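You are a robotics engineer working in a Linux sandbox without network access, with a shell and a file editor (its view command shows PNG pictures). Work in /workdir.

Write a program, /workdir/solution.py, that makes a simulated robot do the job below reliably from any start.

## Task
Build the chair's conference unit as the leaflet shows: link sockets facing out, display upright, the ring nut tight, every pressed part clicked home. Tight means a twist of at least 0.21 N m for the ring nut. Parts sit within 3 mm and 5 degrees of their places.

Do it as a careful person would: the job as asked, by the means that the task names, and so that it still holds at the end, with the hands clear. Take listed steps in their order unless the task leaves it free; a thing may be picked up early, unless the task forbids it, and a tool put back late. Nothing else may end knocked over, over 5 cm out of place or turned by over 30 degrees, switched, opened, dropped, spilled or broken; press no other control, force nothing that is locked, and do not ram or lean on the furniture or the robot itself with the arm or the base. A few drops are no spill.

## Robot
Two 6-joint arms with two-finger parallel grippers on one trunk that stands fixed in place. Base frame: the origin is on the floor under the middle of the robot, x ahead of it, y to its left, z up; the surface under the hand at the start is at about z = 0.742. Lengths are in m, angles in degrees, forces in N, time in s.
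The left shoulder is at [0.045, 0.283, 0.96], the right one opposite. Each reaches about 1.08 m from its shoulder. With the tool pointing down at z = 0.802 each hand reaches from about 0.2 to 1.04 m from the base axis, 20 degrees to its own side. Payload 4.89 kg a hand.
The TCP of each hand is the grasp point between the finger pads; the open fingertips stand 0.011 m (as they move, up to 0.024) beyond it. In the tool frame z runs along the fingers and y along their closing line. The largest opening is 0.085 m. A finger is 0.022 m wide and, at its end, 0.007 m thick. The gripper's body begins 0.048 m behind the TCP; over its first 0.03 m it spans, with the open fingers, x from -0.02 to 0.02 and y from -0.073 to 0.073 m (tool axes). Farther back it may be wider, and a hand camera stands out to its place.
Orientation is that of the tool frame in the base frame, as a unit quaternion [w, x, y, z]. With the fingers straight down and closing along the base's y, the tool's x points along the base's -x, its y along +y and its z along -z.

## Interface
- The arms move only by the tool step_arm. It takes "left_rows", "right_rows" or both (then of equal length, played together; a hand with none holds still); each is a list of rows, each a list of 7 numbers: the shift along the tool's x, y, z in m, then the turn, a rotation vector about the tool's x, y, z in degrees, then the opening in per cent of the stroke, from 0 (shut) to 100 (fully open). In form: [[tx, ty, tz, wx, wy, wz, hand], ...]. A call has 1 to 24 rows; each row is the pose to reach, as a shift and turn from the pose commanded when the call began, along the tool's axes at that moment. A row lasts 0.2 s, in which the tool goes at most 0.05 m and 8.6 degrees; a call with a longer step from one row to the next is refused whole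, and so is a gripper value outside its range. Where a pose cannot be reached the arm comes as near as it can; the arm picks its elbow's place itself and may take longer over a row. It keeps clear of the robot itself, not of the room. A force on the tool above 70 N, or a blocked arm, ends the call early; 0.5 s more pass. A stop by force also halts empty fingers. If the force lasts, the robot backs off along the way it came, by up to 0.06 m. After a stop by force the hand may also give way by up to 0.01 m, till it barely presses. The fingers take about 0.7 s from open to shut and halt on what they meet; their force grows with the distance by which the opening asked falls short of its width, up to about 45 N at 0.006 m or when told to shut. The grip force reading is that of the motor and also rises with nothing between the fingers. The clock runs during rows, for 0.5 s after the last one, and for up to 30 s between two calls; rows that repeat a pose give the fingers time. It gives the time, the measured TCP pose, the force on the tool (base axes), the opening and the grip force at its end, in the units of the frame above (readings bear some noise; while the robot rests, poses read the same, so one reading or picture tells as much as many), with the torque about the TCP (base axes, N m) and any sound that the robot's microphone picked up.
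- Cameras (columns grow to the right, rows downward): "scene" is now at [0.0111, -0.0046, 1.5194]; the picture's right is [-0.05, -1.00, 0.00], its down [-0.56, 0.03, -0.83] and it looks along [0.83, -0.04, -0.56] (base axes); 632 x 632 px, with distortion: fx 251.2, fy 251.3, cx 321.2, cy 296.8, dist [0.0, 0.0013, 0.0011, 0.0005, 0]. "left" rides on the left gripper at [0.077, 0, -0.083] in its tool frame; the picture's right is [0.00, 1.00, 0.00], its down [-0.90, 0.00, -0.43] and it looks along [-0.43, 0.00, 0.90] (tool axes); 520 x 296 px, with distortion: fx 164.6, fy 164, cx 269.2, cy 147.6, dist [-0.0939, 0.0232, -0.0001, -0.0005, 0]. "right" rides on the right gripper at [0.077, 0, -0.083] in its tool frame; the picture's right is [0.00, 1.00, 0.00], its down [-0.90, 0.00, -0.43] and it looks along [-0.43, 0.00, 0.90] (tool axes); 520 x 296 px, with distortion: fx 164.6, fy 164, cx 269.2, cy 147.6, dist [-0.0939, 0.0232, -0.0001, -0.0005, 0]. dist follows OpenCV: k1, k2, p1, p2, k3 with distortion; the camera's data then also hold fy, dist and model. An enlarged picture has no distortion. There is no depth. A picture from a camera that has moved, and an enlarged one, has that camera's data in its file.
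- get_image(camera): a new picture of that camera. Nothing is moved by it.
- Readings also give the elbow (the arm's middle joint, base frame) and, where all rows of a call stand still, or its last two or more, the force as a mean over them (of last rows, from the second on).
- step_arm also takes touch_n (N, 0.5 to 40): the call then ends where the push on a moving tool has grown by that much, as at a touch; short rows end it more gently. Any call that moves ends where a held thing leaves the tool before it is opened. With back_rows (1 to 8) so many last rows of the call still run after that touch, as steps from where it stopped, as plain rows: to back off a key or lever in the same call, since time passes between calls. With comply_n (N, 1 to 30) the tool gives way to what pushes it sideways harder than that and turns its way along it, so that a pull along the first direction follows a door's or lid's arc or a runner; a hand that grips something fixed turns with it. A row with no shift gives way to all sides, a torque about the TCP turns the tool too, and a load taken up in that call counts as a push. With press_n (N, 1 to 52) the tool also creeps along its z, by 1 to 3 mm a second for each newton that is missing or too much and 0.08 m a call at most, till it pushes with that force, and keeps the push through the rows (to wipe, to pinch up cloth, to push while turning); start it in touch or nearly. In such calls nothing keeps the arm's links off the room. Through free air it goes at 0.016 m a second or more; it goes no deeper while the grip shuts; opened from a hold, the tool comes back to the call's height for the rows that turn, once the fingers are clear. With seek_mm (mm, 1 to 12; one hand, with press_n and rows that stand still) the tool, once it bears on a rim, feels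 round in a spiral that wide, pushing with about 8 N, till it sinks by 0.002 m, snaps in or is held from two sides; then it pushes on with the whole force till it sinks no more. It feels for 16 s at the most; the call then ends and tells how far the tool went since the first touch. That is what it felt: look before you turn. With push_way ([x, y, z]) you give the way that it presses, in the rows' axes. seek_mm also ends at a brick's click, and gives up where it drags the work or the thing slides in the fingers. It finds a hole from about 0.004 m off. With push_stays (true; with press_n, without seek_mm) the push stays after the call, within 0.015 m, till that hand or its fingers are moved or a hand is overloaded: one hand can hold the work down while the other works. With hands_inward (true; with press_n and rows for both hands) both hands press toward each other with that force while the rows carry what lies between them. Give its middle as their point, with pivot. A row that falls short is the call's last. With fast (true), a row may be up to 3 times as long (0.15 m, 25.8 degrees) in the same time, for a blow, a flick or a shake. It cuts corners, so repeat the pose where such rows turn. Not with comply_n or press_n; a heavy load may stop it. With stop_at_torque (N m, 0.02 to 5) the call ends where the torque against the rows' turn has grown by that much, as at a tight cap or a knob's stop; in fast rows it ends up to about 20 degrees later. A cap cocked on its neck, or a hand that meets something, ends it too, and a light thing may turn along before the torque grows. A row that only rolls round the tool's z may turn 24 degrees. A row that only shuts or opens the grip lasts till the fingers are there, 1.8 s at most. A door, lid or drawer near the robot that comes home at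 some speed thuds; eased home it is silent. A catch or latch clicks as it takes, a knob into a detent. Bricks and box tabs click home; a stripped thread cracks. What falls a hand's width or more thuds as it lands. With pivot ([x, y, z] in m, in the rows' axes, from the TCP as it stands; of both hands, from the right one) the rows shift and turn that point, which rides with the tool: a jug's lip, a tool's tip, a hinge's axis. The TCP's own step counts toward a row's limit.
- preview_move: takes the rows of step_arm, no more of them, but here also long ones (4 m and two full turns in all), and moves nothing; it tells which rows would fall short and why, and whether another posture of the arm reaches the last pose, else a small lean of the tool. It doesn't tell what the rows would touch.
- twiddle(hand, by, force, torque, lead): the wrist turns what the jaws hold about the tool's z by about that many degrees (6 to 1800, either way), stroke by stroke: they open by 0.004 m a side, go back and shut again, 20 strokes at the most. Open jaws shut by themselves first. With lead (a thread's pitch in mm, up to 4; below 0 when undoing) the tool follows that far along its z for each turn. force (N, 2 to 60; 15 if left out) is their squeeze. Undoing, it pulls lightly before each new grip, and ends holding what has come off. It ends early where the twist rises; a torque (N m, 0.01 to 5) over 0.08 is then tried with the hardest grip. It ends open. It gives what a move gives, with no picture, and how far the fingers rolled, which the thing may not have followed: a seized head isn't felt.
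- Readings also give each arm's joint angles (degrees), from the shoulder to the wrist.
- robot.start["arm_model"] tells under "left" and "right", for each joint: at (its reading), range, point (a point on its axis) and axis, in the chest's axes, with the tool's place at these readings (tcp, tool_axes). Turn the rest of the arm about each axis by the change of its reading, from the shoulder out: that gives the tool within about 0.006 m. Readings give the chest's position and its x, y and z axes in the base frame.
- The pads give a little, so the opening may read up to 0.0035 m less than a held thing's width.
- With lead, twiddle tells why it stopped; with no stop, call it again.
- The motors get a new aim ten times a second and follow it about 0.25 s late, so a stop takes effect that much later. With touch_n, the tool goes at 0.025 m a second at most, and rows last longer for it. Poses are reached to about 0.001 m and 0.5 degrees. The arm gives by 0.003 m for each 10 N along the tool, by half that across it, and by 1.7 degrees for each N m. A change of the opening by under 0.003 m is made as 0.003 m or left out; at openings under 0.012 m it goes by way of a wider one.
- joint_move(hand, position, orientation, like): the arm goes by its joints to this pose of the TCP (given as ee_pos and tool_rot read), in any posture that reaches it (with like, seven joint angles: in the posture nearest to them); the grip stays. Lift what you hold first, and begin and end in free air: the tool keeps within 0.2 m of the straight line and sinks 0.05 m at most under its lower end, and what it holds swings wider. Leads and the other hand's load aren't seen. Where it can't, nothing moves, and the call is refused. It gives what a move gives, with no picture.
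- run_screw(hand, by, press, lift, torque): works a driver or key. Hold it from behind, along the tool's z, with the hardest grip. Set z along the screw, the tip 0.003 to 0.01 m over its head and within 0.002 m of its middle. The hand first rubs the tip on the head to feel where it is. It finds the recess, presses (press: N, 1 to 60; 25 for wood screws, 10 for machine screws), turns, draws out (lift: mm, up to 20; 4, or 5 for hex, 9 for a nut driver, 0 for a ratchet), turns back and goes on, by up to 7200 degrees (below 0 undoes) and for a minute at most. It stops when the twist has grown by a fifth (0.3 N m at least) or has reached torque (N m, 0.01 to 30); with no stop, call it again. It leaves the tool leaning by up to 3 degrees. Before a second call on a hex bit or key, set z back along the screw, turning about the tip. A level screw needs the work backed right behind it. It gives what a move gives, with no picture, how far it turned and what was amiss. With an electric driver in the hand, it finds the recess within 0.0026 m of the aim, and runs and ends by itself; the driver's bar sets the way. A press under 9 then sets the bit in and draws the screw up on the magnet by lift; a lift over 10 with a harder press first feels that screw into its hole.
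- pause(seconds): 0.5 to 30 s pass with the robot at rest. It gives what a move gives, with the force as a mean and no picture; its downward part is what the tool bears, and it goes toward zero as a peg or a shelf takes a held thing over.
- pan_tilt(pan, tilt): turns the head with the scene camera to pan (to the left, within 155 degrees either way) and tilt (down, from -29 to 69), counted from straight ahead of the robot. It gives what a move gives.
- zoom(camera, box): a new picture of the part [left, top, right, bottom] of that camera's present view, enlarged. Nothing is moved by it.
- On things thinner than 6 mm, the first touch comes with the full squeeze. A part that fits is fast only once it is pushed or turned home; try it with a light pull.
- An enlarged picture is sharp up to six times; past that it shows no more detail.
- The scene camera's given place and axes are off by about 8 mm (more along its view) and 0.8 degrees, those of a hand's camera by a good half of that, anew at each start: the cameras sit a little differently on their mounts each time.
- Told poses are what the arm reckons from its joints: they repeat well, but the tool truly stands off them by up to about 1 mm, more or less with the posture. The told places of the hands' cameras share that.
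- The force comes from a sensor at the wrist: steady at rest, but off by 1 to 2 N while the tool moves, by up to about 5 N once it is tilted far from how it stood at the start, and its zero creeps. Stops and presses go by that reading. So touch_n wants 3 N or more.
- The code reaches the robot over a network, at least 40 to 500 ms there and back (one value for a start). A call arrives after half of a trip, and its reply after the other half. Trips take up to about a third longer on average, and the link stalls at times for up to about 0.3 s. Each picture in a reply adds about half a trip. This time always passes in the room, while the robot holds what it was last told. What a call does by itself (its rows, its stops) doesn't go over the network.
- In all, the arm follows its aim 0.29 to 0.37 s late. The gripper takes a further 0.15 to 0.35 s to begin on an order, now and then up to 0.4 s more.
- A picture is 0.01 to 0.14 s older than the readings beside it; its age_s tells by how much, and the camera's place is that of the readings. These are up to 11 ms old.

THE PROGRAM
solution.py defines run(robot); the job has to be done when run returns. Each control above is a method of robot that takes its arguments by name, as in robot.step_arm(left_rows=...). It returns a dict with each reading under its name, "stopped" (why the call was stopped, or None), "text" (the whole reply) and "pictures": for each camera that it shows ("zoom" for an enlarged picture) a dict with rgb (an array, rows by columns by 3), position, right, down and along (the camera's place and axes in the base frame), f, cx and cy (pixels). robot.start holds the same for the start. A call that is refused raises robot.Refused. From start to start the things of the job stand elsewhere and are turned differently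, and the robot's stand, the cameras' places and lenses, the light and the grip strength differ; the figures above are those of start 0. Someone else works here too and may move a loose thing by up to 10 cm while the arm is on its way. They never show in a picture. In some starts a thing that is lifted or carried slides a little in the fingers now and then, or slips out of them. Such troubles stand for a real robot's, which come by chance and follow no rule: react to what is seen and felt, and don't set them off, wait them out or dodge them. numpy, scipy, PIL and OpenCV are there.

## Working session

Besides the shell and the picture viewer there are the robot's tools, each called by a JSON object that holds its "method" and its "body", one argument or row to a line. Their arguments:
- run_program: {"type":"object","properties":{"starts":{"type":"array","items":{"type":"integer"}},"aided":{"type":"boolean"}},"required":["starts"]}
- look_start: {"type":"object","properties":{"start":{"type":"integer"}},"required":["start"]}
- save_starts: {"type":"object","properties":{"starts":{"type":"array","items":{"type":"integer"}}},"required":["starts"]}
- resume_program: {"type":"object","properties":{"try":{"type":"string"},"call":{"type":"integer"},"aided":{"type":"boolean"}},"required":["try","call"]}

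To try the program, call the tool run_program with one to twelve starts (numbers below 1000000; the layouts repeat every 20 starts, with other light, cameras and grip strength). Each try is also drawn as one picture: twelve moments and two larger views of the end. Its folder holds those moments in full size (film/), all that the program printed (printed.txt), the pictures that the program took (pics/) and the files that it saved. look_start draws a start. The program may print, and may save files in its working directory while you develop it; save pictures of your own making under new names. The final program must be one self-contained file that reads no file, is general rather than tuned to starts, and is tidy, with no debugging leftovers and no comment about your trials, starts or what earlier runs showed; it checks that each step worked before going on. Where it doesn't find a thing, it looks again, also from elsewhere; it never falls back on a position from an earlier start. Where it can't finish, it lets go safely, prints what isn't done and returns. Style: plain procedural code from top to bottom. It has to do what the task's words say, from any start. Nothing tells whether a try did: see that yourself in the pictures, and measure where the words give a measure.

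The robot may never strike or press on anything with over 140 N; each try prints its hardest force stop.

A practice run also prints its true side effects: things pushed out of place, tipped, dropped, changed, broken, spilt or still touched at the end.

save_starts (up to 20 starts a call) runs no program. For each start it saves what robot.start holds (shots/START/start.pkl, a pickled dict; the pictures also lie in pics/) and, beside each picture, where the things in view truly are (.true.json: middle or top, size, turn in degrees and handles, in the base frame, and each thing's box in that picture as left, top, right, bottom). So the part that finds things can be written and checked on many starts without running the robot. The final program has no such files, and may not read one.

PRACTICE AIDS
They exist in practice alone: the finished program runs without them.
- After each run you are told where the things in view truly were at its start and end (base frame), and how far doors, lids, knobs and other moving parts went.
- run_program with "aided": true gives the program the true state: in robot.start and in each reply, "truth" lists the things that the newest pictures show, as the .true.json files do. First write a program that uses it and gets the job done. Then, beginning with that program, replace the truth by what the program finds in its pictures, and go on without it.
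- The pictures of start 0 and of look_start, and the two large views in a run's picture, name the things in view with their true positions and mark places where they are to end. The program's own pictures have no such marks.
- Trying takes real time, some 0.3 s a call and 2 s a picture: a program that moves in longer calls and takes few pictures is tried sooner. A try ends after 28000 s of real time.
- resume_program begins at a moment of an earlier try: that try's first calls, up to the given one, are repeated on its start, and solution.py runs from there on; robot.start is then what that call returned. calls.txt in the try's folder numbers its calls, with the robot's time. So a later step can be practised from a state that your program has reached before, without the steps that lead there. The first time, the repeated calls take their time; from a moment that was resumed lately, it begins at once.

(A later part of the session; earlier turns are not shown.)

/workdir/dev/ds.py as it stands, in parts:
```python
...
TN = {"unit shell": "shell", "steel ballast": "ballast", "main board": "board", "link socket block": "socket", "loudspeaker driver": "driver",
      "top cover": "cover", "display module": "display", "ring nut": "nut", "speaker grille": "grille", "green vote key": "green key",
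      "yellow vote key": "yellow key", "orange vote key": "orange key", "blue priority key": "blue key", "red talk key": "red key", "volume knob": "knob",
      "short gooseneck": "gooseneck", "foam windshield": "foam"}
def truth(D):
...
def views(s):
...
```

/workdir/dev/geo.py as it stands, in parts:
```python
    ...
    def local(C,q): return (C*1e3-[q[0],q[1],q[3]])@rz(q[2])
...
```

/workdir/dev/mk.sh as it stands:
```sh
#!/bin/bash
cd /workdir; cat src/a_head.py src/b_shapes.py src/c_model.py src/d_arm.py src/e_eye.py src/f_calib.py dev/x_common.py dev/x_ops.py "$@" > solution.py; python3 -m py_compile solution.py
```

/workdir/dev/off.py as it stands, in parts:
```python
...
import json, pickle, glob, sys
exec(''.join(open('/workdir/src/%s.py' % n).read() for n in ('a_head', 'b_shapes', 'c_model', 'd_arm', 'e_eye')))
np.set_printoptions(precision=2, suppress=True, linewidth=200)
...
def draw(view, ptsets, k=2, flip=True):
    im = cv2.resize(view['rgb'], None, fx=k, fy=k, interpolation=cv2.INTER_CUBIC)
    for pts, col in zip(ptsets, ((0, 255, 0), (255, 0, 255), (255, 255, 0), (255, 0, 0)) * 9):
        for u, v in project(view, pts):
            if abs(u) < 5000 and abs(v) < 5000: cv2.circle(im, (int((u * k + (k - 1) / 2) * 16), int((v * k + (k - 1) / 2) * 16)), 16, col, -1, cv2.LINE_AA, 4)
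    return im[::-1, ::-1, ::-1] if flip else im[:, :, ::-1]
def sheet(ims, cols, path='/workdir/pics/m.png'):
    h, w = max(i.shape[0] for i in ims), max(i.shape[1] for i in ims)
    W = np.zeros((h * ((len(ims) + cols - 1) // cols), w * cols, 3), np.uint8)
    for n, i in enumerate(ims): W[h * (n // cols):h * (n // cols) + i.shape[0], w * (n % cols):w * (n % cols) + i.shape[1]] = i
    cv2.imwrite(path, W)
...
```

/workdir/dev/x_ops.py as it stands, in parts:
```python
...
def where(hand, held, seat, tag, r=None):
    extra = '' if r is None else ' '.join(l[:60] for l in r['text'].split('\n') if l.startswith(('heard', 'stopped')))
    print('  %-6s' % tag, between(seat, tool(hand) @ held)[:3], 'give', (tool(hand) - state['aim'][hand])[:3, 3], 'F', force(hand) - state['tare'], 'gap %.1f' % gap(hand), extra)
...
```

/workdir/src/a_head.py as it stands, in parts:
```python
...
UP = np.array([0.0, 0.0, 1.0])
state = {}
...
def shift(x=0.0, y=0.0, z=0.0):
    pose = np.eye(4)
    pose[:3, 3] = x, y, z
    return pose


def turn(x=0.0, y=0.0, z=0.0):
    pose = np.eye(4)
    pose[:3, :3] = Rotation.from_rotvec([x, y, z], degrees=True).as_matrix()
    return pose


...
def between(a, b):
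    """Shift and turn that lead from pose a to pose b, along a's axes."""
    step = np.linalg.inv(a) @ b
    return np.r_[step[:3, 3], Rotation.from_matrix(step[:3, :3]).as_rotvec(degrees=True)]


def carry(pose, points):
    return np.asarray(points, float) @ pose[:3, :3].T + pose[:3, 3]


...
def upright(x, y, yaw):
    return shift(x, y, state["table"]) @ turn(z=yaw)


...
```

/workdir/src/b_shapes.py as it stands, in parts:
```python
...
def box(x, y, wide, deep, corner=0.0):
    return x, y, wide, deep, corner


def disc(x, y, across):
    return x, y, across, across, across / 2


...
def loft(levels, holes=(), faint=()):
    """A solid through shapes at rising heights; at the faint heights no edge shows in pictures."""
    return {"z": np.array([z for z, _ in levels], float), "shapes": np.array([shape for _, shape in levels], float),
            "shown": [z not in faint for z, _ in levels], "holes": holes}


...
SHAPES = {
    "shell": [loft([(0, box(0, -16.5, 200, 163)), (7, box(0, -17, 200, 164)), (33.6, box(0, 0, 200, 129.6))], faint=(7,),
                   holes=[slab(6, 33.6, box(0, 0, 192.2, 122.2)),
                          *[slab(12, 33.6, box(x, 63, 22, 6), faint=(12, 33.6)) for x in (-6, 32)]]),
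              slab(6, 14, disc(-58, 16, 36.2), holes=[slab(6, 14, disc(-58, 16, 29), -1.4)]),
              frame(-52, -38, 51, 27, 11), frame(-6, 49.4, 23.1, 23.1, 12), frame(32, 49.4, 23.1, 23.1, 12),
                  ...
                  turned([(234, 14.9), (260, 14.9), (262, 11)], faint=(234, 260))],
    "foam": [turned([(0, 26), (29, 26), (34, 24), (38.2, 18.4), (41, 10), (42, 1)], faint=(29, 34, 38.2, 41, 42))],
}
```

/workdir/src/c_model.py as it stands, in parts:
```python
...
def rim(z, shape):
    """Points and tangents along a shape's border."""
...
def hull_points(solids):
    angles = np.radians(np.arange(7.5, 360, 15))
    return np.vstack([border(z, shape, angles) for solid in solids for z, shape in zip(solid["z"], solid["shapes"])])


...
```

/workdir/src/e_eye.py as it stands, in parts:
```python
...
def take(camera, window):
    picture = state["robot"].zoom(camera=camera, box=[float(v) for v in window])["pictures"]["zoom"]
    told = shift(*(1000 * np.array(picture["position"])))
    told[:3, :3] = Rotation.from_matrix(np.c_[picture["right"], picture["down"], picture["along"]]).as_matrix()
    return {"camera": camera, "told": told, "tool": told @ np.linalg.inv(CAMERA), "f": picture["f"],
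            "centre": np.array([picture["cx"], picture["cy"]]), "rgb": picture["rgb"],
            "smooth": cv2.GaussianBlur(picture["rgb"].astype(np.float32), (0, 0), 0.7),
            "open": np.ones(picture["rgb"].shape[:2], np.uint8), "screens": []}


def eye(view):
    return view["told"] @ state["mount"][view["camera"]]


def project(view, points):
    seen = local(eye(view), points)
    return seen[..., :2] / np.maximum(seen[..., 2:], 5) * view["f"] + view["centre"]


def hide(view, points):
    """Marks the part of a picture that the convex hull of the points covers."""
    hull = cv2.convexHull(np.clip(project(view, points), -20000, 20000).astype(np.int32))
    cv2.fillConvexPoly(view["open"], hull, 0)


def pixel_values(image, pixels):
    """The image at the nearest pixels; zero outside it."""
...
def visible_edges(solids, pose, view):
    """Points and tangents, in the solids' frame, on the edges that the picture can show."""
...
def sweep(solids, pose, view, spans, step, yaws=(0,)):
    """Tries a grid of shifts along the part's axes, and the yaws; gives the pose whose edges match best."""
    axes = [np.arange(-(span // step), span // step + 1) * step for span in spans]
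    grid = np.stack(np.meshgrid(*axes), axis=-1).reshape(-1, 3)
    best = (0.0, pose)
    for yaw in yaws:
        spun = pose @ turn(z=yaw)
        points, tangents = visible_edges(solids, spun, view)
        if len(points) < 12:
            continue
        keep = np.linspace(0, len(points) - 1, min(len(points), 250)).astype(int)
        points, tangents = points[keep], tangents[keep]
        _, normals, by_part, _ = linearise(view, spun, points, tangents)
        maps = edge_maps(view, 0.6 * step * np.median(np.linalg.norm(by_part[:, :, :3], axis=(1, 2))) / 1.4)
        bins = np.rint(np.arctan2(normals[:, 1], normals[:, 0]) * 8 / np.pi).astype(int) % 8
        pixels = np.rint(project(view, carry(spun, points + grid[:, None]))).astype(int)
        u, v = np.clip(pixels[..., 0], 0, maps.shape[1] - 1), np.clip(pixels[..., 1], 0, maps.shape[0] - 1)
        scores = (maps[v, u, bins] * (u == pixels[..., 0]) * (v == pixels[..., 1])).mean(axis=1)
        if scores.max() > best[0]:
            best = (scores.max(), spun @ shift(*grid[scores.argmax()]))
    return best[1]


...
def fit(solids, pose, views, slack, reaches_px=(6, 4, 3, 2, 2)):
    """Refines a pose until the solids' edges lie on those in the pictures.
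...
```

View /workdir/pics/m.png

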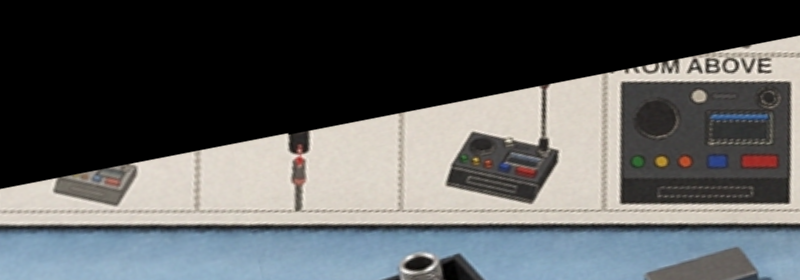

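```bash
cd /workdir; python3 - <<'EOF'
s=open('src/b_shapes.py').read()
s=s.replace('''faint=(29, 34, 38.2, 41, 42))],
}
''','''faint=(29, 34, 38.2, 41, 42))],
    "leaflet": [loft([(0, box(0, 65, 424, 190)), (264, box(0, 119, 424, 4))])],
}
ROUND = ("driver", "grille", "nut", "knob", "orange key", "yellow key", "green key", "foam")
TWO_WAY = ("ballast", "red key", "blue key")
LYING = shift(z=9.3) @ turn(y=90.4) @ shift(z=-131) @ turn(z=-90)


def kind(name):
    return name.rstrip(" 12")


def resting(name):
    """A part's pose as it lies on the table, counted from the table's point under its middle."""
    return LYING if name == "gooseneck" else np.eye(4)
''')
open('src/b_shapes.py','w').write(s)
s=open('src/e_eye.py').read()
s=s.replace('''    """Tries a grid of shifts along the part's axes, and the yaws; gives the pose whose edges match best."""''','''    """Tries a grid of shifts, and turns about the vertical; gives the pose whose edges match best."""''')
s=s.replace('''        spun = pose @ turn(z=yaw)
''','''        spun = shift(*middle) @ turn(z=yaw) @ shift(*-middle) @ pose
''').replace('''    best = (0.0, pose)
''','''    middle = carry(pose, hull_points(solids).mean(axis=0))
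    best = (0.0, pose)
''').replace("carry(spun, points + grid[:, None])","carry(spun, points) + grid[:, None]").replace("spun @ shift(*grid[scores.argmax()])","shift(*grid[scores.argmax()]) @ spun")
open('src/e_eye.py','w').write(s)
EOF
cat > src/g_find.py <<'EOF'
# ---------------------------------------------------------------- finding things on the mat

MAT = np.array([140, 175, 205], np.float32)
# Ranges of hue, saturation and value, in a picture that is balanced so that the mat has its colour above.
COLOURS = {
    "mat": ((195, 222), (0.2, 0.6), (45, 250)),
    "red": ((-20, 11), (0.35, 1), (70, 400)),
    "orange": ((12, 40), (0.2, 1), (90, 400)),
    "yellow": ((42, 80), (0.2, 1), (90, 400)),
    "green": ((100, 160), (0.2, 1), (50, 400)),
    "blue": ((213, 235), (0.6, 1), (130, 400)),
    "cyan": ((185, 210), (0.3, 1), (170, 400)),
    "slate": ((219, 245), (0.12, 0.5), (60, 170)),
    "black": ((-60, 300), (0, 1), (0, 48)),
    "dark": ((-60, 300), (0, 0.3), (0, 105)),
    "grey": ((-60, 300), (0, 0.2), (70, 215)),
    "metal": ((-60, 300), (0, 0.18), (80, 400)),
    "pale": ((-60, 300), (0, 0.18), (140, 400)),
    "white": ((-60, 300), (0, 0.18), (205, 400)),
}
# What each thing looks like: colours along shapes at given heights.
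LOOKS = {
    "leaflet": [("dark", 20, box(152, -19, 70, 0)), ("pale", 12, box(-45, -23, 280, 0)), ("pale", 30, box(-195, -13, 20, 0)),
                ("mat", 0, box(0, -42, 400, 0))],
    "shell": [("dark", 17, box(0, -86, 185, 8)), ("pale", 6, box(0, 0, 130, 60))],
    "cover": [("grey", 12, box(0, 0, 186, 116)), ("mat", 4, disc(-58, 16, 16)), ("mat", 4, box(40, 4, 50, 14)),
              ("pale", 17, box(64, -41, 24, 0))],
    "board": [("green", 2, box(0, 0, 90, 70)), ("pale", 4.5, box(26, -22, 14, 8)), ("pale", 8, box(0, 12, 30, 0))],
    "gooseneck": [("red", 10, box(95, 0, 6, 6)), ("dark", 10, box(0, 0, 160, 0)), ("dark", 10, box(-102, 0, 24, 10))],
    "display": [("cyan", 14, box(0, 14, 60, 0)), ("grey", 14, box(0, -5, 68, 24))],
    "driver": [("dark", 29, disc(0, 0, 35)), ("metal", 26, disc(0, 0, 4))],
    "grille": [("slate", 14, disc(0, 0, 8)), ("dark", 14, disc(0, 0, 38))],
    "foam": [("black", 28, disc(0, 0, 16)), ("black", 12, disc(0, 0, 16))],
    "red key": [("red", 12, box(0, 0, 38, 12))],
    "blue key": [("blue", 12, box(0, 0, 19, 13))],
    "orange key": [("orange", 10, disc(0, 0, 10))],
    "yellow key": [("yellow", 10, disc(0, 0, 10))],
    "green key": [("green", 10, disc(0, 0, 10))],
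    "socket": [("yellow", 20, box(0, 13.5, 15, 0)), ("metal", 20, box(0, 0, 15, 15))],
    "ballast": [("metal", 22, box(0, 0, 41, 19)), ("metal", 22, box(0, 0, 30, 0))],
    "knob": [("white", 15, disc(0, 0, 4)), ("white", 15, disc(0, 0, 13))],
    "nut": [("metal", 10, disc(0, 0, 24))],
}


def coloured(view, colour):
    """The pixels of a picture that have the colour and are not hidden."""
    if "hsv" not in view:
        hue, saturation, value = cv2.split(cv2.cvtColor(view["smooth"], cv2.COLOR_RGB2HSV))
        bluish = view["smooth"][(np.abs(hue - 205) < 25) & (saturation > 0.12) & (value > 0.8 * np.median(value))]
        view["hsv"] = cv2.cvtColor(view["smooth"] * (MAT / np.median(bluish, axis=0) if len(bluish) else 1), cv2.COLOR_RGB2HSV)
        view["hsv"][..., 0] = (view["hsv"][..., 0] + 60) % 360 - 60
    if colour not in view:
        view[colour] = cv2.inRange(view["hsv"], *np.array(COLOURS[colour], float).T.copy()) // 255
    return view[colour] & view["open"]


def likeness(view, name, spots, yaw):
    """Between 0 and 1, how well the colours fit the thing's lying at each spot, with the mat around it."""
    def shows(mask, which, points):
        return pixel_values(mask, project(view, spots[which, None] + carry(turn(z=yaw), points)))

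    score = np.ones(len(spots))
    for colour, z, shape in LOOKS[kind(name)]:
        points = rim(z, shape)[:, :3]
        which = np.flatnonzero(score > 0.15)
        score[which] *= 0.1 + 0.9 * shows(coloured(view, colour), which, points[::len(points) // 14]).mean(axis=1)
    if name != "leaflet":
        corners = carry(resting(name), hull_points(SHAPES[kind(name)]))
        low, high = corners.min(axis=0), corners.max(axis=0)
        size = (high - low)[:2] + 8 + 0.05 * (high - low).max()
        ring = rim(0, box(*(low + high)[:2] / 2, *size, size[0] / 2 if name in ROUND else 0))[::2, :3]
        free = coloured(view, "mat") | (1 - view["open"])
        which = np.flatnonzero(score > 0.15)
        score[which] *= (shows(free, which, ring) | shows(free, which, ring + high[2] * UP)).mean(axis=1) ** 2
    return np.where(score > 0.15, score, 0)


def settle_on_table(name, spot, view, span, step, yaws):
    """Refines the spot of a thing on the table by its edges; also gives the share of them that were found."""
    solids, rest = SHAPES[kind(name)], resting(name)
    pose = sweep(solids, spot @ rest, view, (span, span, 0), step, (0,) if name in ROUND else yaws)
    slack = np.abs(np.array([[4, 4, 0], [0, 0, 0 if name in ROUND else 5]]) @ rest[:3, :3]).ravel()
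    pose, share = fit(solids, pose, [view], slack, (3, 2, 2) if view["camera"] == "scene" else (6, 4, 3, 2, 2))
    return pose @ np.linalg.inv(rest), share


def busy_spots(view):
    """Points of the table, 2 mm apart, that lie within the mat's outline and do not show the bare mat."""
    mat = coloured(view, "mat")
    outlines, _ = cv2.findContours(cv2.erode(mat, np.ones((3, 3))), cv2.RETR_EXTERNAL, cv2.CHAIN_APPROX_SIMPLE)
    busy = np.zeros_like(mat)
    if outlines:
        cv2.fillConvexPoly(busy, cv2.convexHull(max(outlines, key=cv2.contourArea)), 1)
    busy &= cv2.dilate(cv2.erode(view["open"] - mat, np.ones((2, 2))), np.ones((17, 17)))
    spots = np.stack(np.meshgrid(np.arange(300, 1300, 2), np.arange(-900, 1000, 2), state["table"]), axis=-1).reshape(-1, 3)
    return spots[pixel_values(busy, project(view, spots + 10 * UP)) > 0]


def find(view, name, spots):
    """The likeliest spot of a thing among the given ones, or None where nothing looks like it."""
    corners = carry(resting(name), hull_points(SHAPES[kind(name)]))
    radius = np.hypot(*corners.T[:2]).max()
    spots = spots[pixel_values(view["open"], project(view, spots + 0.8 * min(corners[:, 2].max(), 25) * UP)) > 0]
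    coarse = 8 if np.ptp(corners[:, 1]) > 100 else 4 if radius > 50 else 2
    spots = spots[(spots[:, :2] % coarse == 0).all(axis=1)]
    spacing = np.clip(350 / radius, 3, 12)
    yaws = [-90] if name in ROUND else np.arange(-180, 0 if name in TWO_WAY else 180, spacing)
    scores = np.array([likeness(view, name, spots, yaw) for yaw in yaws])
    best, best_merit = None, 0.12
    for _ in range(3):
        if not scores.any():
            break
        i, j = np.unravel_index(scores.argmax(), scores.shape)
        spot, share = settle_on_table(name, upright(*spots[j, :2], yaws[i]), view, coarse + 3, 1.2, spacing * np.arange(-1, 1.1, 0.33))
        state.setdefault("dbg", []).append((name, round(scores[i, j], 2), round(share, 2)))  #dbg
        if scores[i, j] * share ** 2 > best_merit:
            best, best_merit = spot, scores[i, j] * share ** 2
        scores[:, np.linalg.norm(spots - spots[j], axis=1) < min(radius, 25)] = 0
    return best


def find_all(view, names):
    """Spots of those of the named things that the picture shows; each one found hides its place from the later ones."""
    spots, found = busy_spots(view), {}
    for name in sorted(names, key=lambda name: list(LOOKS).index(kind(name))):
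        spot = find(view, name, spots)
        if spot is not None:
            found[name] = spot
            for solid in SHAPES[kind(name)]:
                hide(view, carry(spot @ resting(name), hull_points([solid])))
    return found


EOF
sed -i "s/'d_arm', 'e_eye'))/'d_arm', 'e_eye', 'g_find'))/" dev/off.py
cat > dev/t13.py <<'EOF'
exec(open('/workdir/dev/ds.py').read())
import time
NAMES=[n for n in LOOKS if n!='socket']+['socket 1','socket 2']
which=[int(c) for c in sys.argv[1]]; ims=[]; ST={}
for s in (map(int,sys.argv[2:]) if sys.argv[2:] else range(20,40)):
    V,T=views(s)
    for k in which:
        v=V[k]; t0=time.time(); state['dbg']=[]
        vis={id(p):pixel_values(v['open'],project(v,carry(p,hull_points(SHAPES[n])))).mean()>0.95 for n,p in T}
        F=find_all(v,NAMES); out=[]
        for n in NAMES:
            tt=[p for m,p in T if m==kind(n)]
            if n not in F:
                if k==0 or (tt and all(vis[id(p)] for p in tt)): out.append('MISS %s %s'%(n,[d[1:] for d in state['dbg'] if d[0]==n]))
                continue
            d=[d[1:] for d in state['dbg'] if d[0]==n]; m=sorted([a*b*b for a,b in d])[::-1]+[0]
            ST.setdefault(n,[]).append((*max(d,key=lambda x:x[0]*x[1]**2),m[0],m[1]))
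            if tt:
                e=min((between(p@np.linalg.inv(resting(n)),F[n]) for p in tt),key=lambda e:np.linalg.norm(e[:2]))
                if np.linalg.norm(e[:2])>2.5 or (n not in ROUND and abs(e[5])>3): out.append('%s %s %s'%(n,e[[0,1,5]].round(1),d))
        print(s,k,'%.1fs'%(time.time()-t0),*out,sep=' | ',flush=True)
        v['open'][:]=1
        im=draw(v,[carry(F[n]@resting(n),visible_edges(SHAPES[kind(n)],F[n]@resting(n),v)[0]) for n in F],1,k>0)
        ims.append(cv2.resize(im[:500,400:2000],None,fx=.4,fy=.4,interpolation=cv2.INTER_AREA) if k==0 else im)
for n in ST:
    a=np.array(ST[n]); print('%-11s like %.2f %.2f share %.2f %.2f merit min %.2f rival max %.2f'%(n,a[:,0].min(),np.median(a[:,0]),a[:,1].min(),np.median(a[:,1]),a[:,2].min(),a[:,3].max()))
sheet(ims[:24],3)
EOF
python3 dev/t13.py 0 20 25 30 2>&1 | sed 's/np.float64//g'
```

```text
20 | 0 | 14.3s | MISS leaflet [((0.36), 0.22), ((0.35), 0.43), ((0.33), 0.21)]
25 | 0 | 18.1s | blue key [-0.6  0.2 -5.5] [((1.0), 0.82), ((0.43), 0.52), ((0.38), 0.32)]
30 | 0 | 10.2s
shell       like 0.80 0.94 share 0.84 0.84 merit min 0.56 rival max 0.09
cover       like 0.78 1.00 share 0.99 0.99 merit min 0.76 rival max 0.09
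board       like 0.76 0.77 share 0.93 0.93 merit min 0.67 rival max 0.00
gooseneck   like 0.83 1.00 share 0.85 0.87 merit min 0.69 rival max 0.05
display     like 0.75 0.75 share 0.95 0.95 merit min 0.68 rival max 0.06
driver      like 0.87 1.00 share 0.83 0.83 merit min 0.60 rival max 0.12
grille      like 0.76 0.76 share 0.74 0.79 merit min 0.47 rival max 0.03
foam        like 1.00 1.00 share 1.00 1.00 merit min 1.00 rival max 0.53
red key     like 1.00 1.00 share 0.76 0.82 merit min 0.58 rival max 0.08
blue key    like 1.00 1.00 share 0.82 0.89 merit min 0.67 rival max 0.13
orange key  like 1.00 1.00 share 0.85 0.86 merit min 0.72 rival max 0.33
yellow key  like 1.00 1.00 share 0.85 0.87 merit min 0.72 rival max 0.42
green key   like 1.00 1.00 share 0.86 0.86 merit min 0.74 rival max 0.49
ballast     like 1.00 1.00 share 0.77 0.87 merit min 0.59 rival max 0.22
knob        like 1.00 1.00 share 0.81 0.82 merit min 0.66 rival max 0.31
nut         like 1.00 1.00 share 0.88 0.95 merit min 0.77 rival max 0.11
socket 1    like 1.00 1.00 share 0.95 0.96 merit min 0.90 rival max 0.88
socket 2    like 1.00 1.00 share 0.84 0.90 merit min 0.71 rival max 0.06
leaflet     like 0.95 0.97 share 0.73 0.86 merit min 0.51 rival max 0.20
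```

```bash
cd /workdir; python3 - <<'EOF'
s=open('src/g_find.py').read()
s=s.replace('''        return pixel_values(mask, project(view, spots[which, None] + carry(turn(z=yaw), points)))

    score = np.ones(len(spots))
''','''        offsets = (points @ (eye(view).T @ turn(z=yaw))[:3, :3].T).astype(np.float32)
        x, y, z = (seen[which, k, None] + offsets[:, k] for k in range(3))
        u = np.clip(x / z * view["f"] + float(view["centre"][0] + 0.5), 0, mask.shape[1] - 1).astype(np.int32)
        v = np.clip(y / z * view["f"] + float(view["centre"][1] + 0.5), 0, mask.shape[0] - 1).astype(np.int32)
        return mask.take(v * mask.shape[1] + u)

    seen = local(eye(view), spots).astype(np.float32)
    score = np.ones(len(spots))
''')
open('src/g_find.py','w').write(s)
s=open('src/e_eye.py').read()
s=s.replace('''"open": np.ones(picture["rgb"].shape[:2], np.uint8),''','''"open": np.pad(np.ones(np.subtract(picture["rgb"].shape[:2], 4), np.uint8), 2),''')
open('src/e_eye.py','w').write(s)
EOF
export OMP_NUM_THREADS=1 OPENBLAS_NUM_THREADS=1; python3 -m cProfile -s tottime dev/t13.py 0 25 2>&1 | sed 's/np.float64//g' | grep -v ' like ' | head -24
```

```text
25 | 0 | 6.2s | blue key [-0.6  0.2 -5.5] [((1.0), 0.82), ((0.43), 0.52), ((0.38), 0.32)]
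         2792902 function calls (2775360 primitive calls) in 6.733 seconds

   Ordered by: internal time

   ncalls  tottime  percall  cumtime  percall filename:lineno(function)
    38549    0.987    0.000    0.987    0.000 {method 'reduce' of 'numpy.ufunc' objects}
    12816    0.715    0.000    0.715    0.000 <string>:583(<genexpr>)
      315    0.489    0.002    1.298    0.004 <string>:225(in_sight)
     3485    0.388    0.000    0.388    0.000 {method 'take' of 'numpy.ndarray' objects}
     3204    0.385    0.000    1.707    0.001 <string>:581(shows)
    33914    0.286    0.000    0.396    0.000 _index_tricks_impl.py:344(__getitem__)
     5047    0.206    0.000    0.576    0.000 <string>:183(rim)
     2622    0.199    0.000    0.268    0.000 <string>:567(coloured)
      703    0.160    0.000    3.229    0.005 <string>:579(likeness)
    15190    0.147    0.000    0.512    0.000 <string>:176(border)
       55    0.146    0.003    2.215    0.040 <string>:446(sweep)
      678    0.121    0.000    0.176    0.000 <string>:382(project)
      241    0.120    0.000    0.200    0.001 <string>:429(edge_maps)
     2326    0.118    0.000    0.118    0.000 <string>:48(local)
    23427    0.117    0.000    0.120    0.000 _methods.py:98(_clip)
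   148136    0.103    0.000    0.103    0.000 {built-in method numpy.array}
    34976    0.097    0.000    0.097    0.000 {method 'astype' of 'numpy.ndarray' objects}
    16451    0.091    0.000    0.136    0.000 function_base.py:26(linspace)
```

```bash
cd /workdir; export OMP_NUM_THREADS=1 OPENBLAS_NUM_THREADS=1; (python3 dev/t13.py 12 2>&1 | sed 's/np.float64//g' > /tmp/hand.txt; cp pics/m.png pics/m2.png) & python3 dev/t13.py 0 2>&1 | sed 's/np.float64//g'; cp pics/m.png pics/m1.png; wait; cat /tmp/hand.txt | grep -v 's$' | cut -c1-330
```

```text
20 | 0 | 4.9s | MISS leaflet [((0.36), 0.22), ((0.35), 0.43), ((0.33), 0.21)]
21 | 0 | 4.3s
22 | 0 | 5.3s
23 | 0 | 4.2s | MISS leaflet [((0.26), 0.3), ((0.24), 0.26), ((0.23), 0.22)]
24 | 0 | 5.6s
25 | 0 | 6.1s | blue key [-0.6  0.2 -5.5] [((1.0), 0.82), ((0.43), 0.52), ((0.38), 0.32)]
26 | 0 | 4.5s
27 | 0 | 4.0s
28 | 0 | 6.6s
29 | 0 | 4.7s
30 | 0 | 4.4s
31 | 0 | 4.4s | blue key [-0.3  0.2 -4.6] [((1.0), 0.82), ((0.43), 0.49), ((0.38), 0.34)]
32 | 0 | 4.4s
33 | 0 | 4.6s | blue key [ -2.5  -2.8 -91.9] [((1.0), 0.64), ((0.38), 0.41), ((0.38), 0.3)]
34 | 0 | 4.6s | MISS ballast [((1.0), 0.11), ((1.0), 0.28), ((1.0), 0.31)]
35 | 0 | 5.5s
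36 | 0 | 4.6s
37 | 0 | 4.2s | blue key [ 0.6 -0.5 -3.1] [((1.0), 0.8), ((0.43), 0.41), ((0.38), 0.41)]
38 | 0 | 4.0s
39 | 0 | 5.0s | MISS leaflet [((0.45), 0.37), ((0.42), 0.37), ((0.38), 0.38)]
shell       like 0.66 0.88 share 0.80 0.85 merit min 0.50 rival max 0.41
cover       like 0.93 1.00 share 0.97 0.99 merit min 0.90 rival max 0.13
board       like 0.51 0.72 share 0.90 0.95 merit min 0.46 rival max 0.05
gooseneck   like 0.83 1.00 share 0.84 0.89 merit min 0.69 rival max 0.05
display     like 0.59 0.80 share 0.94 0.99 merit min 0.58 rival max 0.18
driver      like 0.87 1.00 share 0.80 0.84 merit min 0.60 rival max 0.18
grille      like 0.70 0.88 share 0.69 0.80 merit min 0.39 rival max 0.06
foam        like 1.00 1.00 share 1.00 1.00 merit min 1.00 rival max 1.00
red key     like 1.00 1.00 share 0.76 0.80 merit min 0.58 rival max 0.15
blue key    like 1.00 1.00 share 0.64 0.88 merit min 0.41 rival max 0.16
orange key  like 1.00 1.00 share 0.83 0.85 merit min 0.69 rival max 0.46
yellow key  like 1.00 1.00 share 0.82 0.85 merit min 0.67 rival max 0.42
green key   like 1.00 1.00 share 0.83 0.86 merit min 0.69 rival max 0.51
ballast     like 1.00 1.00 share 0.77 0.88 merit min 0.59 rival max 0.34
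knob        like 1.00 1.00 share 0.78 0.83 merit min 0.61 rival max 0.34
nut         like 1.00 1.00 share 0.85 0.90 merit min 0.72 rival max 0.28
socket 1    like 1.00 1.00 share 0.88 0.96 merit min 0.77 rival max 0.92
socket 2    like 0.96 1.00 share 0.84 0.91 merit min 0.71 rival max 0.10
leaflet     like 0.41 1.00 share 0.53 0.90 merit min 0.13 rival max 0.52
20 | 1 | 2.8s | driver [-187.1   -8.   -13. ] [((0.45), 0.62), ((0.35), 0.56), ((0.28), 0.45)] | red key [-282.3 -392.4   57.5] [((0.41), 0.68), ((0.35), 0.55)] | ballast [-137.1   44.   -16.4] [((0.87), 0.41), ((0.75), 0.49), ((0.57), 0.47)]
20 | 2 | 3.1s | display [ 537.4 -104.7  -10.6] [((0.57), 0.48), ((0.49), 0.48), ((0.42), 0.5)] | ballast [-356.3   62.  -107.9] [((0.8), 0.38), ((0.64), 0.48), ((0.47), 0.24)]
21 | 1 | 2.2s | display [   5.1   -5.5 -172.5] [((0.65), 0.64), ((0.62), 0.52), ((0.51), 0.1)] | red key [-387.   -19.1    9.5] [((0.37), 0.8), ((0.34), 0.55)] | ballast [-846.4  258.8   71.7] [((0.68), 0.42), ((0.68), 0.52), ((0.64), 0.33)] | nut [-364.7  263.7  -25. ] [((0.44), 0.25), ((0.41), 0.52), ((0.37), 0.62)]
21 | 2 | 2.9s | grille [ 1.6 -2.1 -3. ] [((0.76), 0.75), ((0.18), 0.46), ((0.16), 0.4)] | MISS socket 2 []
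22 | 1 | 2.7s | red key [-423.    29.5   -6.1] [((0.41), 0.81), ((0.38), 0.52)] | ballast [-78.1 162.2 -22.5] [((0.93), 0.59), ((0.86), 0.45), ((0.75), 0.64)] | knob [-165.8  163.    -4. ] [((0.41), 0.74), ((0.32), 0.58), ((0.15), 0.67)] | nut [-186.4  194.8   -4. ] [((0.6), 0.64), ((0.56), 0.58), ((0.52), 0.53)]
22 | 2 | 3.0s | display [353.  414.1  59.6] [((0.64), 0.55), ((0.52), 0.32), ((0.45), 0.29)] | ballast [-356.1  132.9 -116.7] [((0.73), 0.83), ((0.63), 0.64), ((0.56), 0.48)]
23 | 1 | 2.8s | red key [-338.4  255.4  -40.5] [((0.41), 0.67), ((0.34), 0.52), ((0.32), 0.4)]
23 | 2 | 3.0s | display [538.2 174.4  25.3] [((0.6), 0.51), ((0.6), 0.57), ((0.46), 0.1)] | red key [-0.2  2.5 -7.3] [((0.9), 0.69), ((0.42), 0.28), ((0.42), 0.24)] | blue key [-0.7  1.3 -4.4] [((1.0), 0.93), ((0.38), 0.84), ((0.34), 0.68)] | MISS ballast [((0.39), 0.22), ((0.35), 0.27), ((0.32), 0.41)]
24 | 1 | 2.7s | red key [-377.3   73.5  -13.1] [((0.41), 0.71), ((0.34), 0.59), ((0.31), 0.53)] | ballast [-911.4   50.9   67.4] [((0.75), 0.42), ((0.7), 0.34), ((0.63), 0.27)]
24 | 2 | 3.2s | display [ 381.5  338.7 -147.7] [((0.62), 0.32), ((0.5), 0.62), ((0.49), 0.4)] | blue key [ 0.7  1.1 -5.1] [((1.0), 0.93), ((0.38), 0.9), ((0.38), 0.76)]
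25 | 1 | 2.9s | driver [-286.3  -32.1    3. ] [((0.4), 0.69), ((0.28), 0.55), ((0.2), 0.51)] | red key [-461.9 -106.1    7.3] [((0.41), 0.59), ((0.38), 0.44), ((0.34), 0.76)] | yellow key [-40.3 300.3  -8. ] [((0.42), 0.76), ((0.28), 0.58), ((0.25), 0.6)] | MISS ballast [((0.45), 0.31), ((0.41), 0.17), ((0.4), 0.18)]
26 | 1 | 2.8s | display [ 0.6 -1.9 -5.1] [((1.0), 0.55), ((0.5), 0.48), ((0.43), 0.44)] | driver [-219.3   34.7  -15. ] [((0.48), 0.7), ((0.33), 0.34), ((0.3), 0.33)] | red key [-450.3  -80.6  -26. ] [((0.41), 0.72), ((0.35), 0.71), ((0.22), 0.34)] | ballast [-837.3 -357.1  107.8] [((0.81), 0.4), ((0.68), 0.36), ((0.64), 0.28)] 
26 | 2 | 3.2s | display [615.5  22.  -19.3] [((0.6), 0.42), ((0.58), 0.49), ((0.47), 0.45)] | blue key [-1.   1.1 -3.6] [((1.0), 0.94), ((0.38), 0.94), ((0.34), 0.79)] | ballast [  1.4  70.3 107.9] [((0.8), 0.76), ((0.73), 0.46), ((0.59), 0.5)] | MISS socket 2 []
27 | 1 | 2.5s | green key [-403.1  148.2  -44. ] [((0.62), 0.48), ((0.54), 0.33), ((0.35), 0.49)]
27 | 2 | 2.7s | blue key [-0.4  0.1 -4.2] [((1.0), 0.96), ((0.38), 0.8), ((0.34), 0.64)]
28 | 1 | 1.3s | MISS shell [] | MISS cover [] | red key [-485.5   17.7  -10.2] [((0.41), 0.75), ((0.32), 0.35), ((0.31), 0.59)] | ballast [-850.7  304.5   75.6] [((0.81), 0.44), ((0.75), 0.28), ((0.68), 0.49)] | nut [-439.4  230.2  -25. ] [((0.47), 0.15), ((0.4), 0.52), ((0.39), 0.73)]
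28 | 2 | 3.1s | display [499.9 310.4  38.3] [((0.57), 0.49), ((0.57), 0.46), ((0.45), 0.39)] | ballast [-327.9   -2.4 -100.9] [((0.67), 0.77), ((0.55), 0.69), ((0.51), 0.68)] | socket 1 [ 0.9 -0.1  4. ] [((1.0), 0.99), ((0.96), 0.98), ((0.18), 0.62)]
29 | 1 | 1.3s | MISS shell [] | MISS cover [] | display [  -0.2   -4.9 -170.1] [((0.62), 0.65), ((0.53), 0.12), ((0.53), 0.08)] | red key [-415.4 -257.2   22.6] [((0.41), 0.75), ((0.38), 0.42), ((0.31), 0.51)] | ballast [-754.1  464.8 -119.5] [((0.75), 0.44), ((0.75), 0.37), ((0.69), 0.54)]
29 | 2 | 3.1s | display [384.3 378.   44.3] [((0.6), 0.49), ((0.55), 0.34), ((0.45), 0.53)] | ballast [-329.4  157.8   50.3] [((0.87), 0.53), ((0.51), 0.47), ((0.51), 0.65)]
30 | 1 | 2.9s | driver [-308.  -223.9   36. ] [((0.6), 0.63), ((0.4), 0.36), ((0.3), 0.46)] | red key [-341.9   13.4   -9. ] [((0.41), 0.71), ((0.32), 0.6), ((0.25), 0.38)] | ballast [-790.3  -51.4  -79.2] [((0.81), 0.4), ((0.52), 0.36), ((0.4), 0.29)]
30 | 2 | 3.1s | blue key [  3.1   1.  -88.6] [((1.0), 0.62), ((0.38), 0.63), ((0.34), 0.6)]
31 | 1 | 2.9s | display [-1.9 -3.3  0. ] [((0.7), 0.59), ((0.49), 0.14), ((0.47), 0.15)] | red key [-515.9  -62.7   11.8] [((0.41), 0.7), ((0.35), 0.59), ((0.25), 0.29)] | ballast [-787.1  444.4   62.3] [((0.68), 0.52), ((0.68), 0.41), ((0.68), 0.52)]
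31 | 2 | 3.0s | display [383.7 288.4  42.9] [((0.6), 0.34), ((0.6), 0.56), ((0.5), 0.32)] | blue key [-1.6 -0.1 -7.4] [((1.0), 0.92), ((0.43), 0.98), ((0.34), 0.82)] | ballast [-340.5   94.8  -24.4] [((0.93), 0.81), ((0.64), 0.81), ((0.59), 0.92)]
32 | 1 | 2.8s | driver [-576.7  -75.9   23. ] [((0.6), 0.22), ((0.35), 0.7), ((0.35), 0.41)] | red key [-455.1  -20.8    8.2] [((0.46), 0.76), ((0.35), 0.55)]
32 | 2 | 3.2s | socket 2 [-0.4 -0.1  4. ] [((1.0), 0.97), ((0.2), 0.53)]
33 | 1 | 2.9s | driver [-242.8   61.9   -7. ] [((0.55), 0.27), ((0.5), 0.55), ((0.35), 0.55)] | red key [-320.4  232.2  -28.6] [((0.41), 0.8), ((0.31), 0.57), ((0.31), 0.48)] | ballast [-61.1 115.3 -27.9] [((0.68), 0.7), ((0.68), 0.67), ((0.68), 0.53)] | knob [-334.8  160.4    0. ] [((0.64), 0.66), ((0.46), 0.63), ((0.42), 0.7)]
33 | 2 | 3.3s | display [408.2 357.4  42.1] [((0.6), 0.38), ((0.6), 0.47), ((0.5), 0.27)] | red key [ 0.4  9.3 -2.4] [((0.45), 0.62), ((0.3), 0.4), ((0.25), 0.47)] | ballast [-342.   105.5   53.6] [((0.63), 0.53), ((0.61), 0.41), ((0.56), 0.54)]
34 | 1 | 2.8s | red key [-441.9 -128.4   15.6] [((0.41), 0.34), ((0.37), 0.48), ((0.34), 0.76)] | ballast [-780.2  504.3   55. ] [((0.7), 0.31), ((0.63), 0.48), ((0.61), 0.45)]
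34 | 2 | 3.3s | display [416.8 355.9  49.9] [((0.65), 0.52), ((0.5), 0.53), ((0.49), 0.45)] | ballast [ 26.2 132.4 -29. ] [((0.86), 0.66), ((0.81), 0.76), ((0.75), 0.48)]
35 | 1 | 2.7s | driver [-382.5 -154.6   23. ] [((0.41), 0.58), ((0.3), 0.54), ((0.18), 0.74)] | red key [-360.   -43.4   17.1] [((0.45), 0.72), ((0.38), 0.54), ((0.34), 0.43)] | ballast [ -77.4  206.5 -145.8] [((0.81), 0.38), ((0.75), 0.37), ((0.73), 0.55)] | nut [-273.3  168.7    5. ] [((0.5), 0.72), ((0.48), 0.41), ((0.45), 0.
35 | 2 | 2.9s | display [536.4 -85.6   1.9] [((0.6), 0.57), ((0.45), 0.24), ((0.44), 0.37)] | MISS ballast [((0.49), 0.45), ((0.48), 0.44), ((0.45), 0.12)]
36 | 1 | 2.1s | MISS cover [((0.3), 0.09), ((0.29), 0.16), ((0.29), 0.15)] | red key [-456.4 -197.9   -7.6] [((0.37), 0.64), ((0.34), 0.45), ((0.34), 0.28)] | ballast [-546.9   35.1    3.5] [((0.93), 0.53), ((0.81), 0.36), ((0.75), 0.29)] | nut [-390.5  -16.2   16. ] [((0.47), 0.51), ((0.43), 0.17), ((0.4), 0.48)]
36 | 2 | 3.2s | shell [ 2.7 -3.5 -4.2] [((0.84), 0.59), ((0.63), 0.39), ((0.6), 0.35)] | blue key [-0.8 -0.8 -4.1] [((1.0), 0.93), ((0.38), 0.7), ((0.38), 0.94)]
37 | 1 | 2.6s | display [ 0.4  7.2 -0.7] [((0.48), 0.7), ((0.4), 0.31), ((0.38), 0.26)] | driver [-609.8   66.7   -7. ] [((0.43), 0.54), ((0.32), 0.54), ((0.23), 0.68)] | red key [-563.6   36.4   -2.7] [((0.45), 0.75), ((0.37), 0.65)] | ballast [-305.2   92.6  -96.3] [((0.69), 0.63), ((0.47), 0.55), ((0.46), 0.52)] | nut [-166.2
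37 | 2 | 3.5s | blue key [ 0.5 -0.4 -6.4] [((1.0), 1.0), ((0.43), 0.71), ((0.38), 0.62)]
38 | 1 | 3.0s | red key [-446.3  270.8  -55.3] [((0.41), 0.69), ((0.34), 0.54), ((0.34), 0.48)] | ballast [-282.6  153.1   -8.8] [((0.75), 0.41), ((0.75), 0.32), ((0.51), 0.65)] | knob [-366.7  385.6  -29. ] [((0.53), 0.66), ((0.38), 0.4), ((0.28), 0.6)]
38 | 2 | 3.2s | display [477.9 264.3  19. ] [((0.6), 0.61), ((0.53), 0.49), ((0.52), 0.41)] | blue key [ 0.2  0.8 -3.9] [((1.0), 0.74), ((0.38), 0.58), ((0.34), 0.36)] | ballast [-42.2 -92.9 -51.5] [((0.59), 0.45), ((0.54), 0.41), ((0.52), 0.52)] | nut [ 94.5 209.3  -3. ] [((0.47), 0.63), ((0.47), 0.5), ((0.41), 0.11)]
39 | 1 | 1.8s | MISS shell [] | MISS cover [((0.26), 0.06), ((0.24), 0.08), ((0.2), 0.06)] | MISS display [((0.53), 0.19), ((0.5), 0.22), ((0.5), 0.29)] | red key [-334.1  -16.5   -7.6] [((0.4), 0.67), ((0.34), 0.68), ((0.23), 0.4)]
39 | 2 | 3.3s | blue key [-0.5  0.3 -3.1] [((1.0), 0.86), ((0.43), 0.83), ((0.34), 0.6)]
shell       like 0.68 0.91 share 0.59 0.81 merit min 0.29 rival max 0.64
cover       like 0.58 0.94 share 0.89 0.92 merit min 0.48 rival max 0.12
board       like 0.32 0.90 share 0.87 0.96 merit min 0.27 rival max 0.07
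display     like 0.48 0.65 share 0.47 0.63 merit min 0.13 rival max 0.20
driver      like 0.35 1.00 share 0.54 0.92 merit min 0.13 rival max 0.16
red key     like 0.34 0.46 share 0.59 0.76 merit min 0.15 rival max 0.25
ballast     like 0.51 0.74 share 0.40 0.63 merit min 0.13 rival max 0.50
grille      like 0.70 0.82 share 0.75 0.86 merit min 0.43 rival max 0.08
foam        like 0.21 1.00 share 0.67 1.00 merit min 0.14 rival max 0.92
blue key    like 1.00 1.00 share 0.62 0.93 merit min 0.38 rival max 0.41
orange key  like 0.60 1.00 share 0.86 0.97 merit min 0.44 rival max 0.43
yellow key  like 0.42 1.00 share 0.76 0.93 merit min 0.24 rival max 0.30
green key   like 0.49 1.00 share 0.48 0.96 merit min 0.14 rival max 0.58
knob        like 0.41 1.00 share 0.66 0.93 merit min 0.22 rival max 0.38
nut         like 0.30 1.00 share 0.51 0.81 merit min 0.12 rival max 0.32
socket 1    like 0.38 1.00 share 0.85 0.95 merit min 0.37 rival max 0.94
socket 2    like 0.75 0.96 share 0.76 0.92 merit min 0.50 rival max 0.10
leaflet     like 0.31 0.35 share 0.55 0.60 merit min 0.12 rival max 0.14
gooseneck   like 0.18 0.89 share 0.87 0.89 merit min 0.14 rival max 0.03
```

```bash
cd /workdir; cat > dev/t14.py <<'EOF'
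exec(open('/workdir/dev/ds.py').read())
R=[]
for s in range(20,40):
    V,T=views(s); T=dict(T)
    for v in V[:2]:
        m=coloured(v,'mat'); mat=np.median(v['smooth'][m>0],axis=0)
        g=lambda n,z,sh,im: np.median(pixel_values(im,project(v,carry(T[n],rim(z,sh)[:,:3]))),axis=0)
        R.append((v['camera'],mat[2],s,mat.round(),g('cover',12,box(0,-20,180,70),v['smooth']).round(),g('cover',12,box(0,-20,180,70),v['hsv']),g('shell',6,box(-20,-10,20,20),v['smooth']).round(),g('shell',6,box(-20,-10,20,20),v['hsv'])))
for r in sorted(R,key=lambda r:r[:3]): print(r[0][0],*r[2:])
EOF
python3 dev/t14.py
```

```text
l 33 [100. 137. 163.] [ 94. 105. 117.] [230.57   0.1  146.46] [158. 165. 166.] [ 13.66   0.05 217.97]
l 26 [124. 151. 165.] [115. 117. 117.] [223.45   0.09 144.86] [172. 168. 154.] [108.58   0.01 192.44]
l 34 [117. 150. 175.] [109. 117. 128.] [223.44   0.12 149.81] [157. 162. 162.] [215.02   0.01 188.67]
l 22 [115. 151. 176.] [108. 114. 121.] [257.48   0.06 139.72] [182. 181. 173.] [ 23.37   0.08 218.5 ]
l 35 [129. 163. 186.] [123. 131. 140.] [223.18   0.12 153.77] [198. 198. 194.] [272.39   0.01 212.52]
l 37 [123. 159. 187.] [116. 126. 143.] [224.95   0.13 155.37] [183. 187. 189.] [-28.46   0.01 206.82]
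l 28 [144. 173. 195.] [135. 136. 147.] [221.09   0.12 153.76] [191. 188. 183.] [196.49   0.04 191.02]
l 36 [138. 170. 197.] [127. 132. 144.] [222.39   0.12 148.77] [189. 186. 184.] [198.45   0.02 191.03]
l 24 [129. 167. 198.] [119. 130. 146.] [224.33   0.13 150.45] [179. 185. 188.] [251.8    0.01 194.04]
l 32 [120. 164. 198.] [113. 126. 147.] [240.03   0.09 150.94] [185. 192. 195.] [ 19.61   0.06 213.41]
l 20 [150. 181. 199.] [141. 145. 152.] [219.55   0.13 155.77] [196. 193. 185.] [211.3    0.04 190.03]
l 30 [134. 172. 202.] [122. 128. 141.] [227.7    0.1  142.04] [184. 187. 186.] [ 43.88   0.01 190.46]
l 38 [150. 181. 205.] [137. 142. 152.] [222.41   0.1  150.46] [199. 194. 186.] [153.74   0.01 185.54]
l 39 [144. 182. 213.] [136. 145. 163.] [223.48   0.15 156.15] [202. 206. 210.] [222.08   0.04 201.47]
l 31 [150. 186. 217.] [137. 143. 162.] [224.25   0.14 152.63] [203. 201. 203.] [231.09   0.02 190.92]
l 21 [178. 207. 222.] [166. 167. 169.] [213.09   0.16 154.97] [206. 203. 192.] [200.8    0.09 176.17]
l 27 [142. 188. 224.] [127. 149. 171.] [221.44   0.15 155.72] [178. 193. 201.] [213.73   0.04 183.06]
l 29 [162. 200. 225.] [159. 169. 183.] [216.01   0.16 166.11] [200. 206. 205.] [207.37   0.08 185.83]
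l 25 [161. 204. 232.] [152. 165. 179.] [216.83   0.15 156.91] [207. 217. 219.] [208.87   0.07 191.82]
l 23 [158. 206. 246.] [144. 157. 178.] [223.82   0.13 147.22] [237. 247. 253.] [213.31   0.01 209.68]
s 22 [109. 153. 182.] [108. 117. 126.] [262.47   0.06 141.29] [148. 156. 153.] [ 23.82   0.09 187.92]
s 38 [133. 162. 184.] [136. 134. 138.] [228.16   0.07 153.59] [183. 177. 167.] [ 54.95   0.02 190.74]
s 26 [132. 164. 185.] [132. 133. 136.] [228.84   0.08 150.22] [182. 178. 169.] [ 41.73   0.03 191.27]
s 36 [131. 163. 185.] [129. 132. 139.] [228.06   0.09 153.45] [183. 180. 174.] [ 18.43   0.01 194.5 ]
s 30 [129. 162. 186.] [129. 130. 137.] [235.61   0.07 150.52] [178. 176. 168.] [ 33.48   0.04 193.03]
s 35 [118. 158. 187.] [116. 128. 139.] [226.11   0.1  152.  ] [156. 165. 165.] [ 20.46   0.02 184.28]
s 33 [130. 168. 193.] [122. 129. 139.] [229.54   0.1  146.8 ] [172. 173. 168.] [ 16.48   0.03 184.42]
s 37 [129. 167. 196.] [132. 139. 152.] [228.73   0.1  158.14] [175. 179. 180.] [-18.15   0.01 189.1 ]
s 24 [132. 167. 196.] [133. 137. 149.] [227.77   0.1  155.58] [191. 190. 189.] [ 11.79   0.02 200.83]
s 23 [125. 164. 197.] [116. 125. 142.] [227.23   0.12 147.57] [170. 178. 182.] [216.94   0.01 190.29]
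s 34 [130. 168. 197.] [134. 140. 151.] [228.85   0.09 156.7 ] [183. 187. 186.] [ 25.38   0.01 196.07]
s 28 [147. 176. 198.] [148. 146. 151.] [221.83   0.1  156.03] [199. 193. 186.] [184.75   0.02 192.54]
s 31 [129. 166. 198.] [134. 140. 156.] [229.89   0.1  161.21] [186. 188. 191.] [  5.57   0.02 200.4 ]
s 25 [149. 182. 198.] [144. 147. 150.] [220.77   0.12 154.09] [192. 191. 181.] [209.21   0.03 186.61]
s 27 [139. 179. 208.] [149. 157. 170.] [223.03   0.11 166.13] [213. 219. 220.] [218.16   0.02 215.3 ]
s 32 [127. 171. 209.] [124. 132. 150.] [243.64   0.08 147.18] [175. 181. 184.] [ 20.13   0.07 193.09]
s 21 [155. 191. 209.] [164. 171. 173.] [216.44   0.13 168.74] [216. 220. 212.] [208.36   0.07 207.03]
s 20 [144. 182. 210.] [144. 150. 161.] [221.3    0.11 157.03] [192. 196. 194.] [207.75   0.02 189.47]
s 39 [140. 191. 232.] [147. 165. 189.] [225.77   0.13 166.47] [190. 207. 217.] [231.66   0.02 191.95]
s 29 [179. 214. 235.] [185. 187. 192.] [219.25   0.14 167.31] [238. 234. 227.] [212.82   0.06 197.5 ]
```

```bash
cd /workdir; python3 - <<'EOF'
s=open('src/g_find.py').read()
s=s.replace('''    "grey": ((-60, 300), (0, 0.2), (70, 215)),
''','''    "dull": ((-60, 300), (0, 0.25), (0, 150)),
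    "grey": ((-60, 300), (0, 0.21), (70, 215)),
''').replace('''("grey", 14, box(0, -5, 68, 24))''','''("dull", 14, box(0, -5, 68, 24))''')
a=s.index('    "leaflet": [("dark"'); b=s.index('    "shell": [("dark"'); L=s[a:b]; s=s[:a]+s[b:]
s=s.replace('    "board": [("green"',L+'    "board": [("green"')
s=s.replace('''        free = coloured(view, "mat") | (1 - view["open"])
''','''        free = 2 * coloured(view, "mat") + (1 - view["open"])
''').replace('''(shows(free, which, ring) | shows(free, which, ring + high[2] * UP)).mean(axis=1) ** 2''','''np.maximum(shows(free, which, ring), shows(free, which, ring + high[2] * UP)).mean(axis=1) ** 2 / 4''')
s=s.replace('''None, 0.12
    for _ in range(3):
        if not scores.any():
            break
''','''None, 0.28
    for _ in range(6):
        if scores.max(initial=0) <= best_merit:
            break
''').replace('''        spot, share = settle_on_table(name, upright(*spots[j, :2], yaws[i]), view, coarse + 3, 1.2, spacing * np.arange(-1, 1.1, 0.33))
''','''        turns = np.arange(-90, 90, 6) if name in TWO_WAY else spacing * np.arange(-1.5, 1.6, 0.5)
        spot, share = settle_on_table(name, upright(*spots[j, :2], yaws[i]), view, coarse + 3, 1.2, turns)
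''')
open('src/g_find.py','w').write(s)
EOF
export OMP_NUM_THREADS=1 OPENBLAS_NUM_THREADS=1; (python3 dev/t13.py 12 2>&1 | sed 's/np.float64//g' > /tmp/hand.txt) & python3 dev/t13.py 0 2>&1 | sed 's/np.float64//g' | grep -v 's$' | awk '!/like/ || $(NF-3)<0.5'; cp pics/m.png pics/m1.png; wait; cat /tmp/hand.txt | grep -v 's$' | grep -v like | tr '|' '\n' | grep -E 'MISS|[0-9]{2,}\.[0-9 ].*\] \[' | cut -c1-100
```

```text
20 | 0 | 4.1s | MISS leaflet []
23 | 0 | 3.2s | MISS leaflet []
29 | 0 | 3.8s | MISS leaflet [((0.41), 0.61), ((0.36), 0.54), ((0.34), 0.8), ((0.3), 0.53), ((0.29), 0.43)]
31 | 0 | 4.5s | MISS leaflet [((0.46), 0.59), ((0.39), 0.78), ((0.32), 0.46)]
33 | 0 | 3.4s | blue key [  0.4   0.2 179.4] [((1.0), 0.87)]
39 | 0 | 4.1s | MISS leaflet [((0.29), 0.42)]
shell       like 0.47 0.82 share 0.79 0.85 merit min 0.33 rival max 0.54
board       like 0.51 0.72 share 0.89 0.95 merit min 0.46 rival max 0.00
grille      like 0.70 0.88 share 0.69 0.80 merit min 0.39 rival max 0.00
ballast     like 0.80 1.00 share 0.78 0.88 merit min 0.49 rival max 0.34
 display [  -0.4   -6.3 -172.6] [((0.85), 0.67), ((0.6), 0.37), ((0.55), 0.46), ((0.52), 0.63), ((0.
 MISS green key [((0.49), 0.72), ((0.47), 0.4), ((0.47), 0.44), ((0.45), 0.48), ((0.43), 0.59), ((0.
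 MISS socket 2 []
 driver [  57.8 -329.8   38. ] [((0.59), 0.79), ((0.52), 0.39), ((0.46), 0.53), ((0.45), 0.57), ((0.
 MISS grille []
 display [  -0.3   -4.  -179.2] [((0.81), 0.75), ((0.56), 0.54), ((0.55), 0.39), ((0.55), 0.43), ((0
 MISS display [((0.76), 0.6), ((0.5), 0.39), ((0.46), 0.69), ((0.45), 0.34), ((0.4), 0.47), ((0.35),
 blue key [  0.4   0.5 179.2] [((1.0), 0.92)]
 ballast [-346.  -117.1  -60.4] [((0.68), 0.35), ((0.68), 0.29), ((0.65), 0.83), ((0.61), 0.2), ((0.
```

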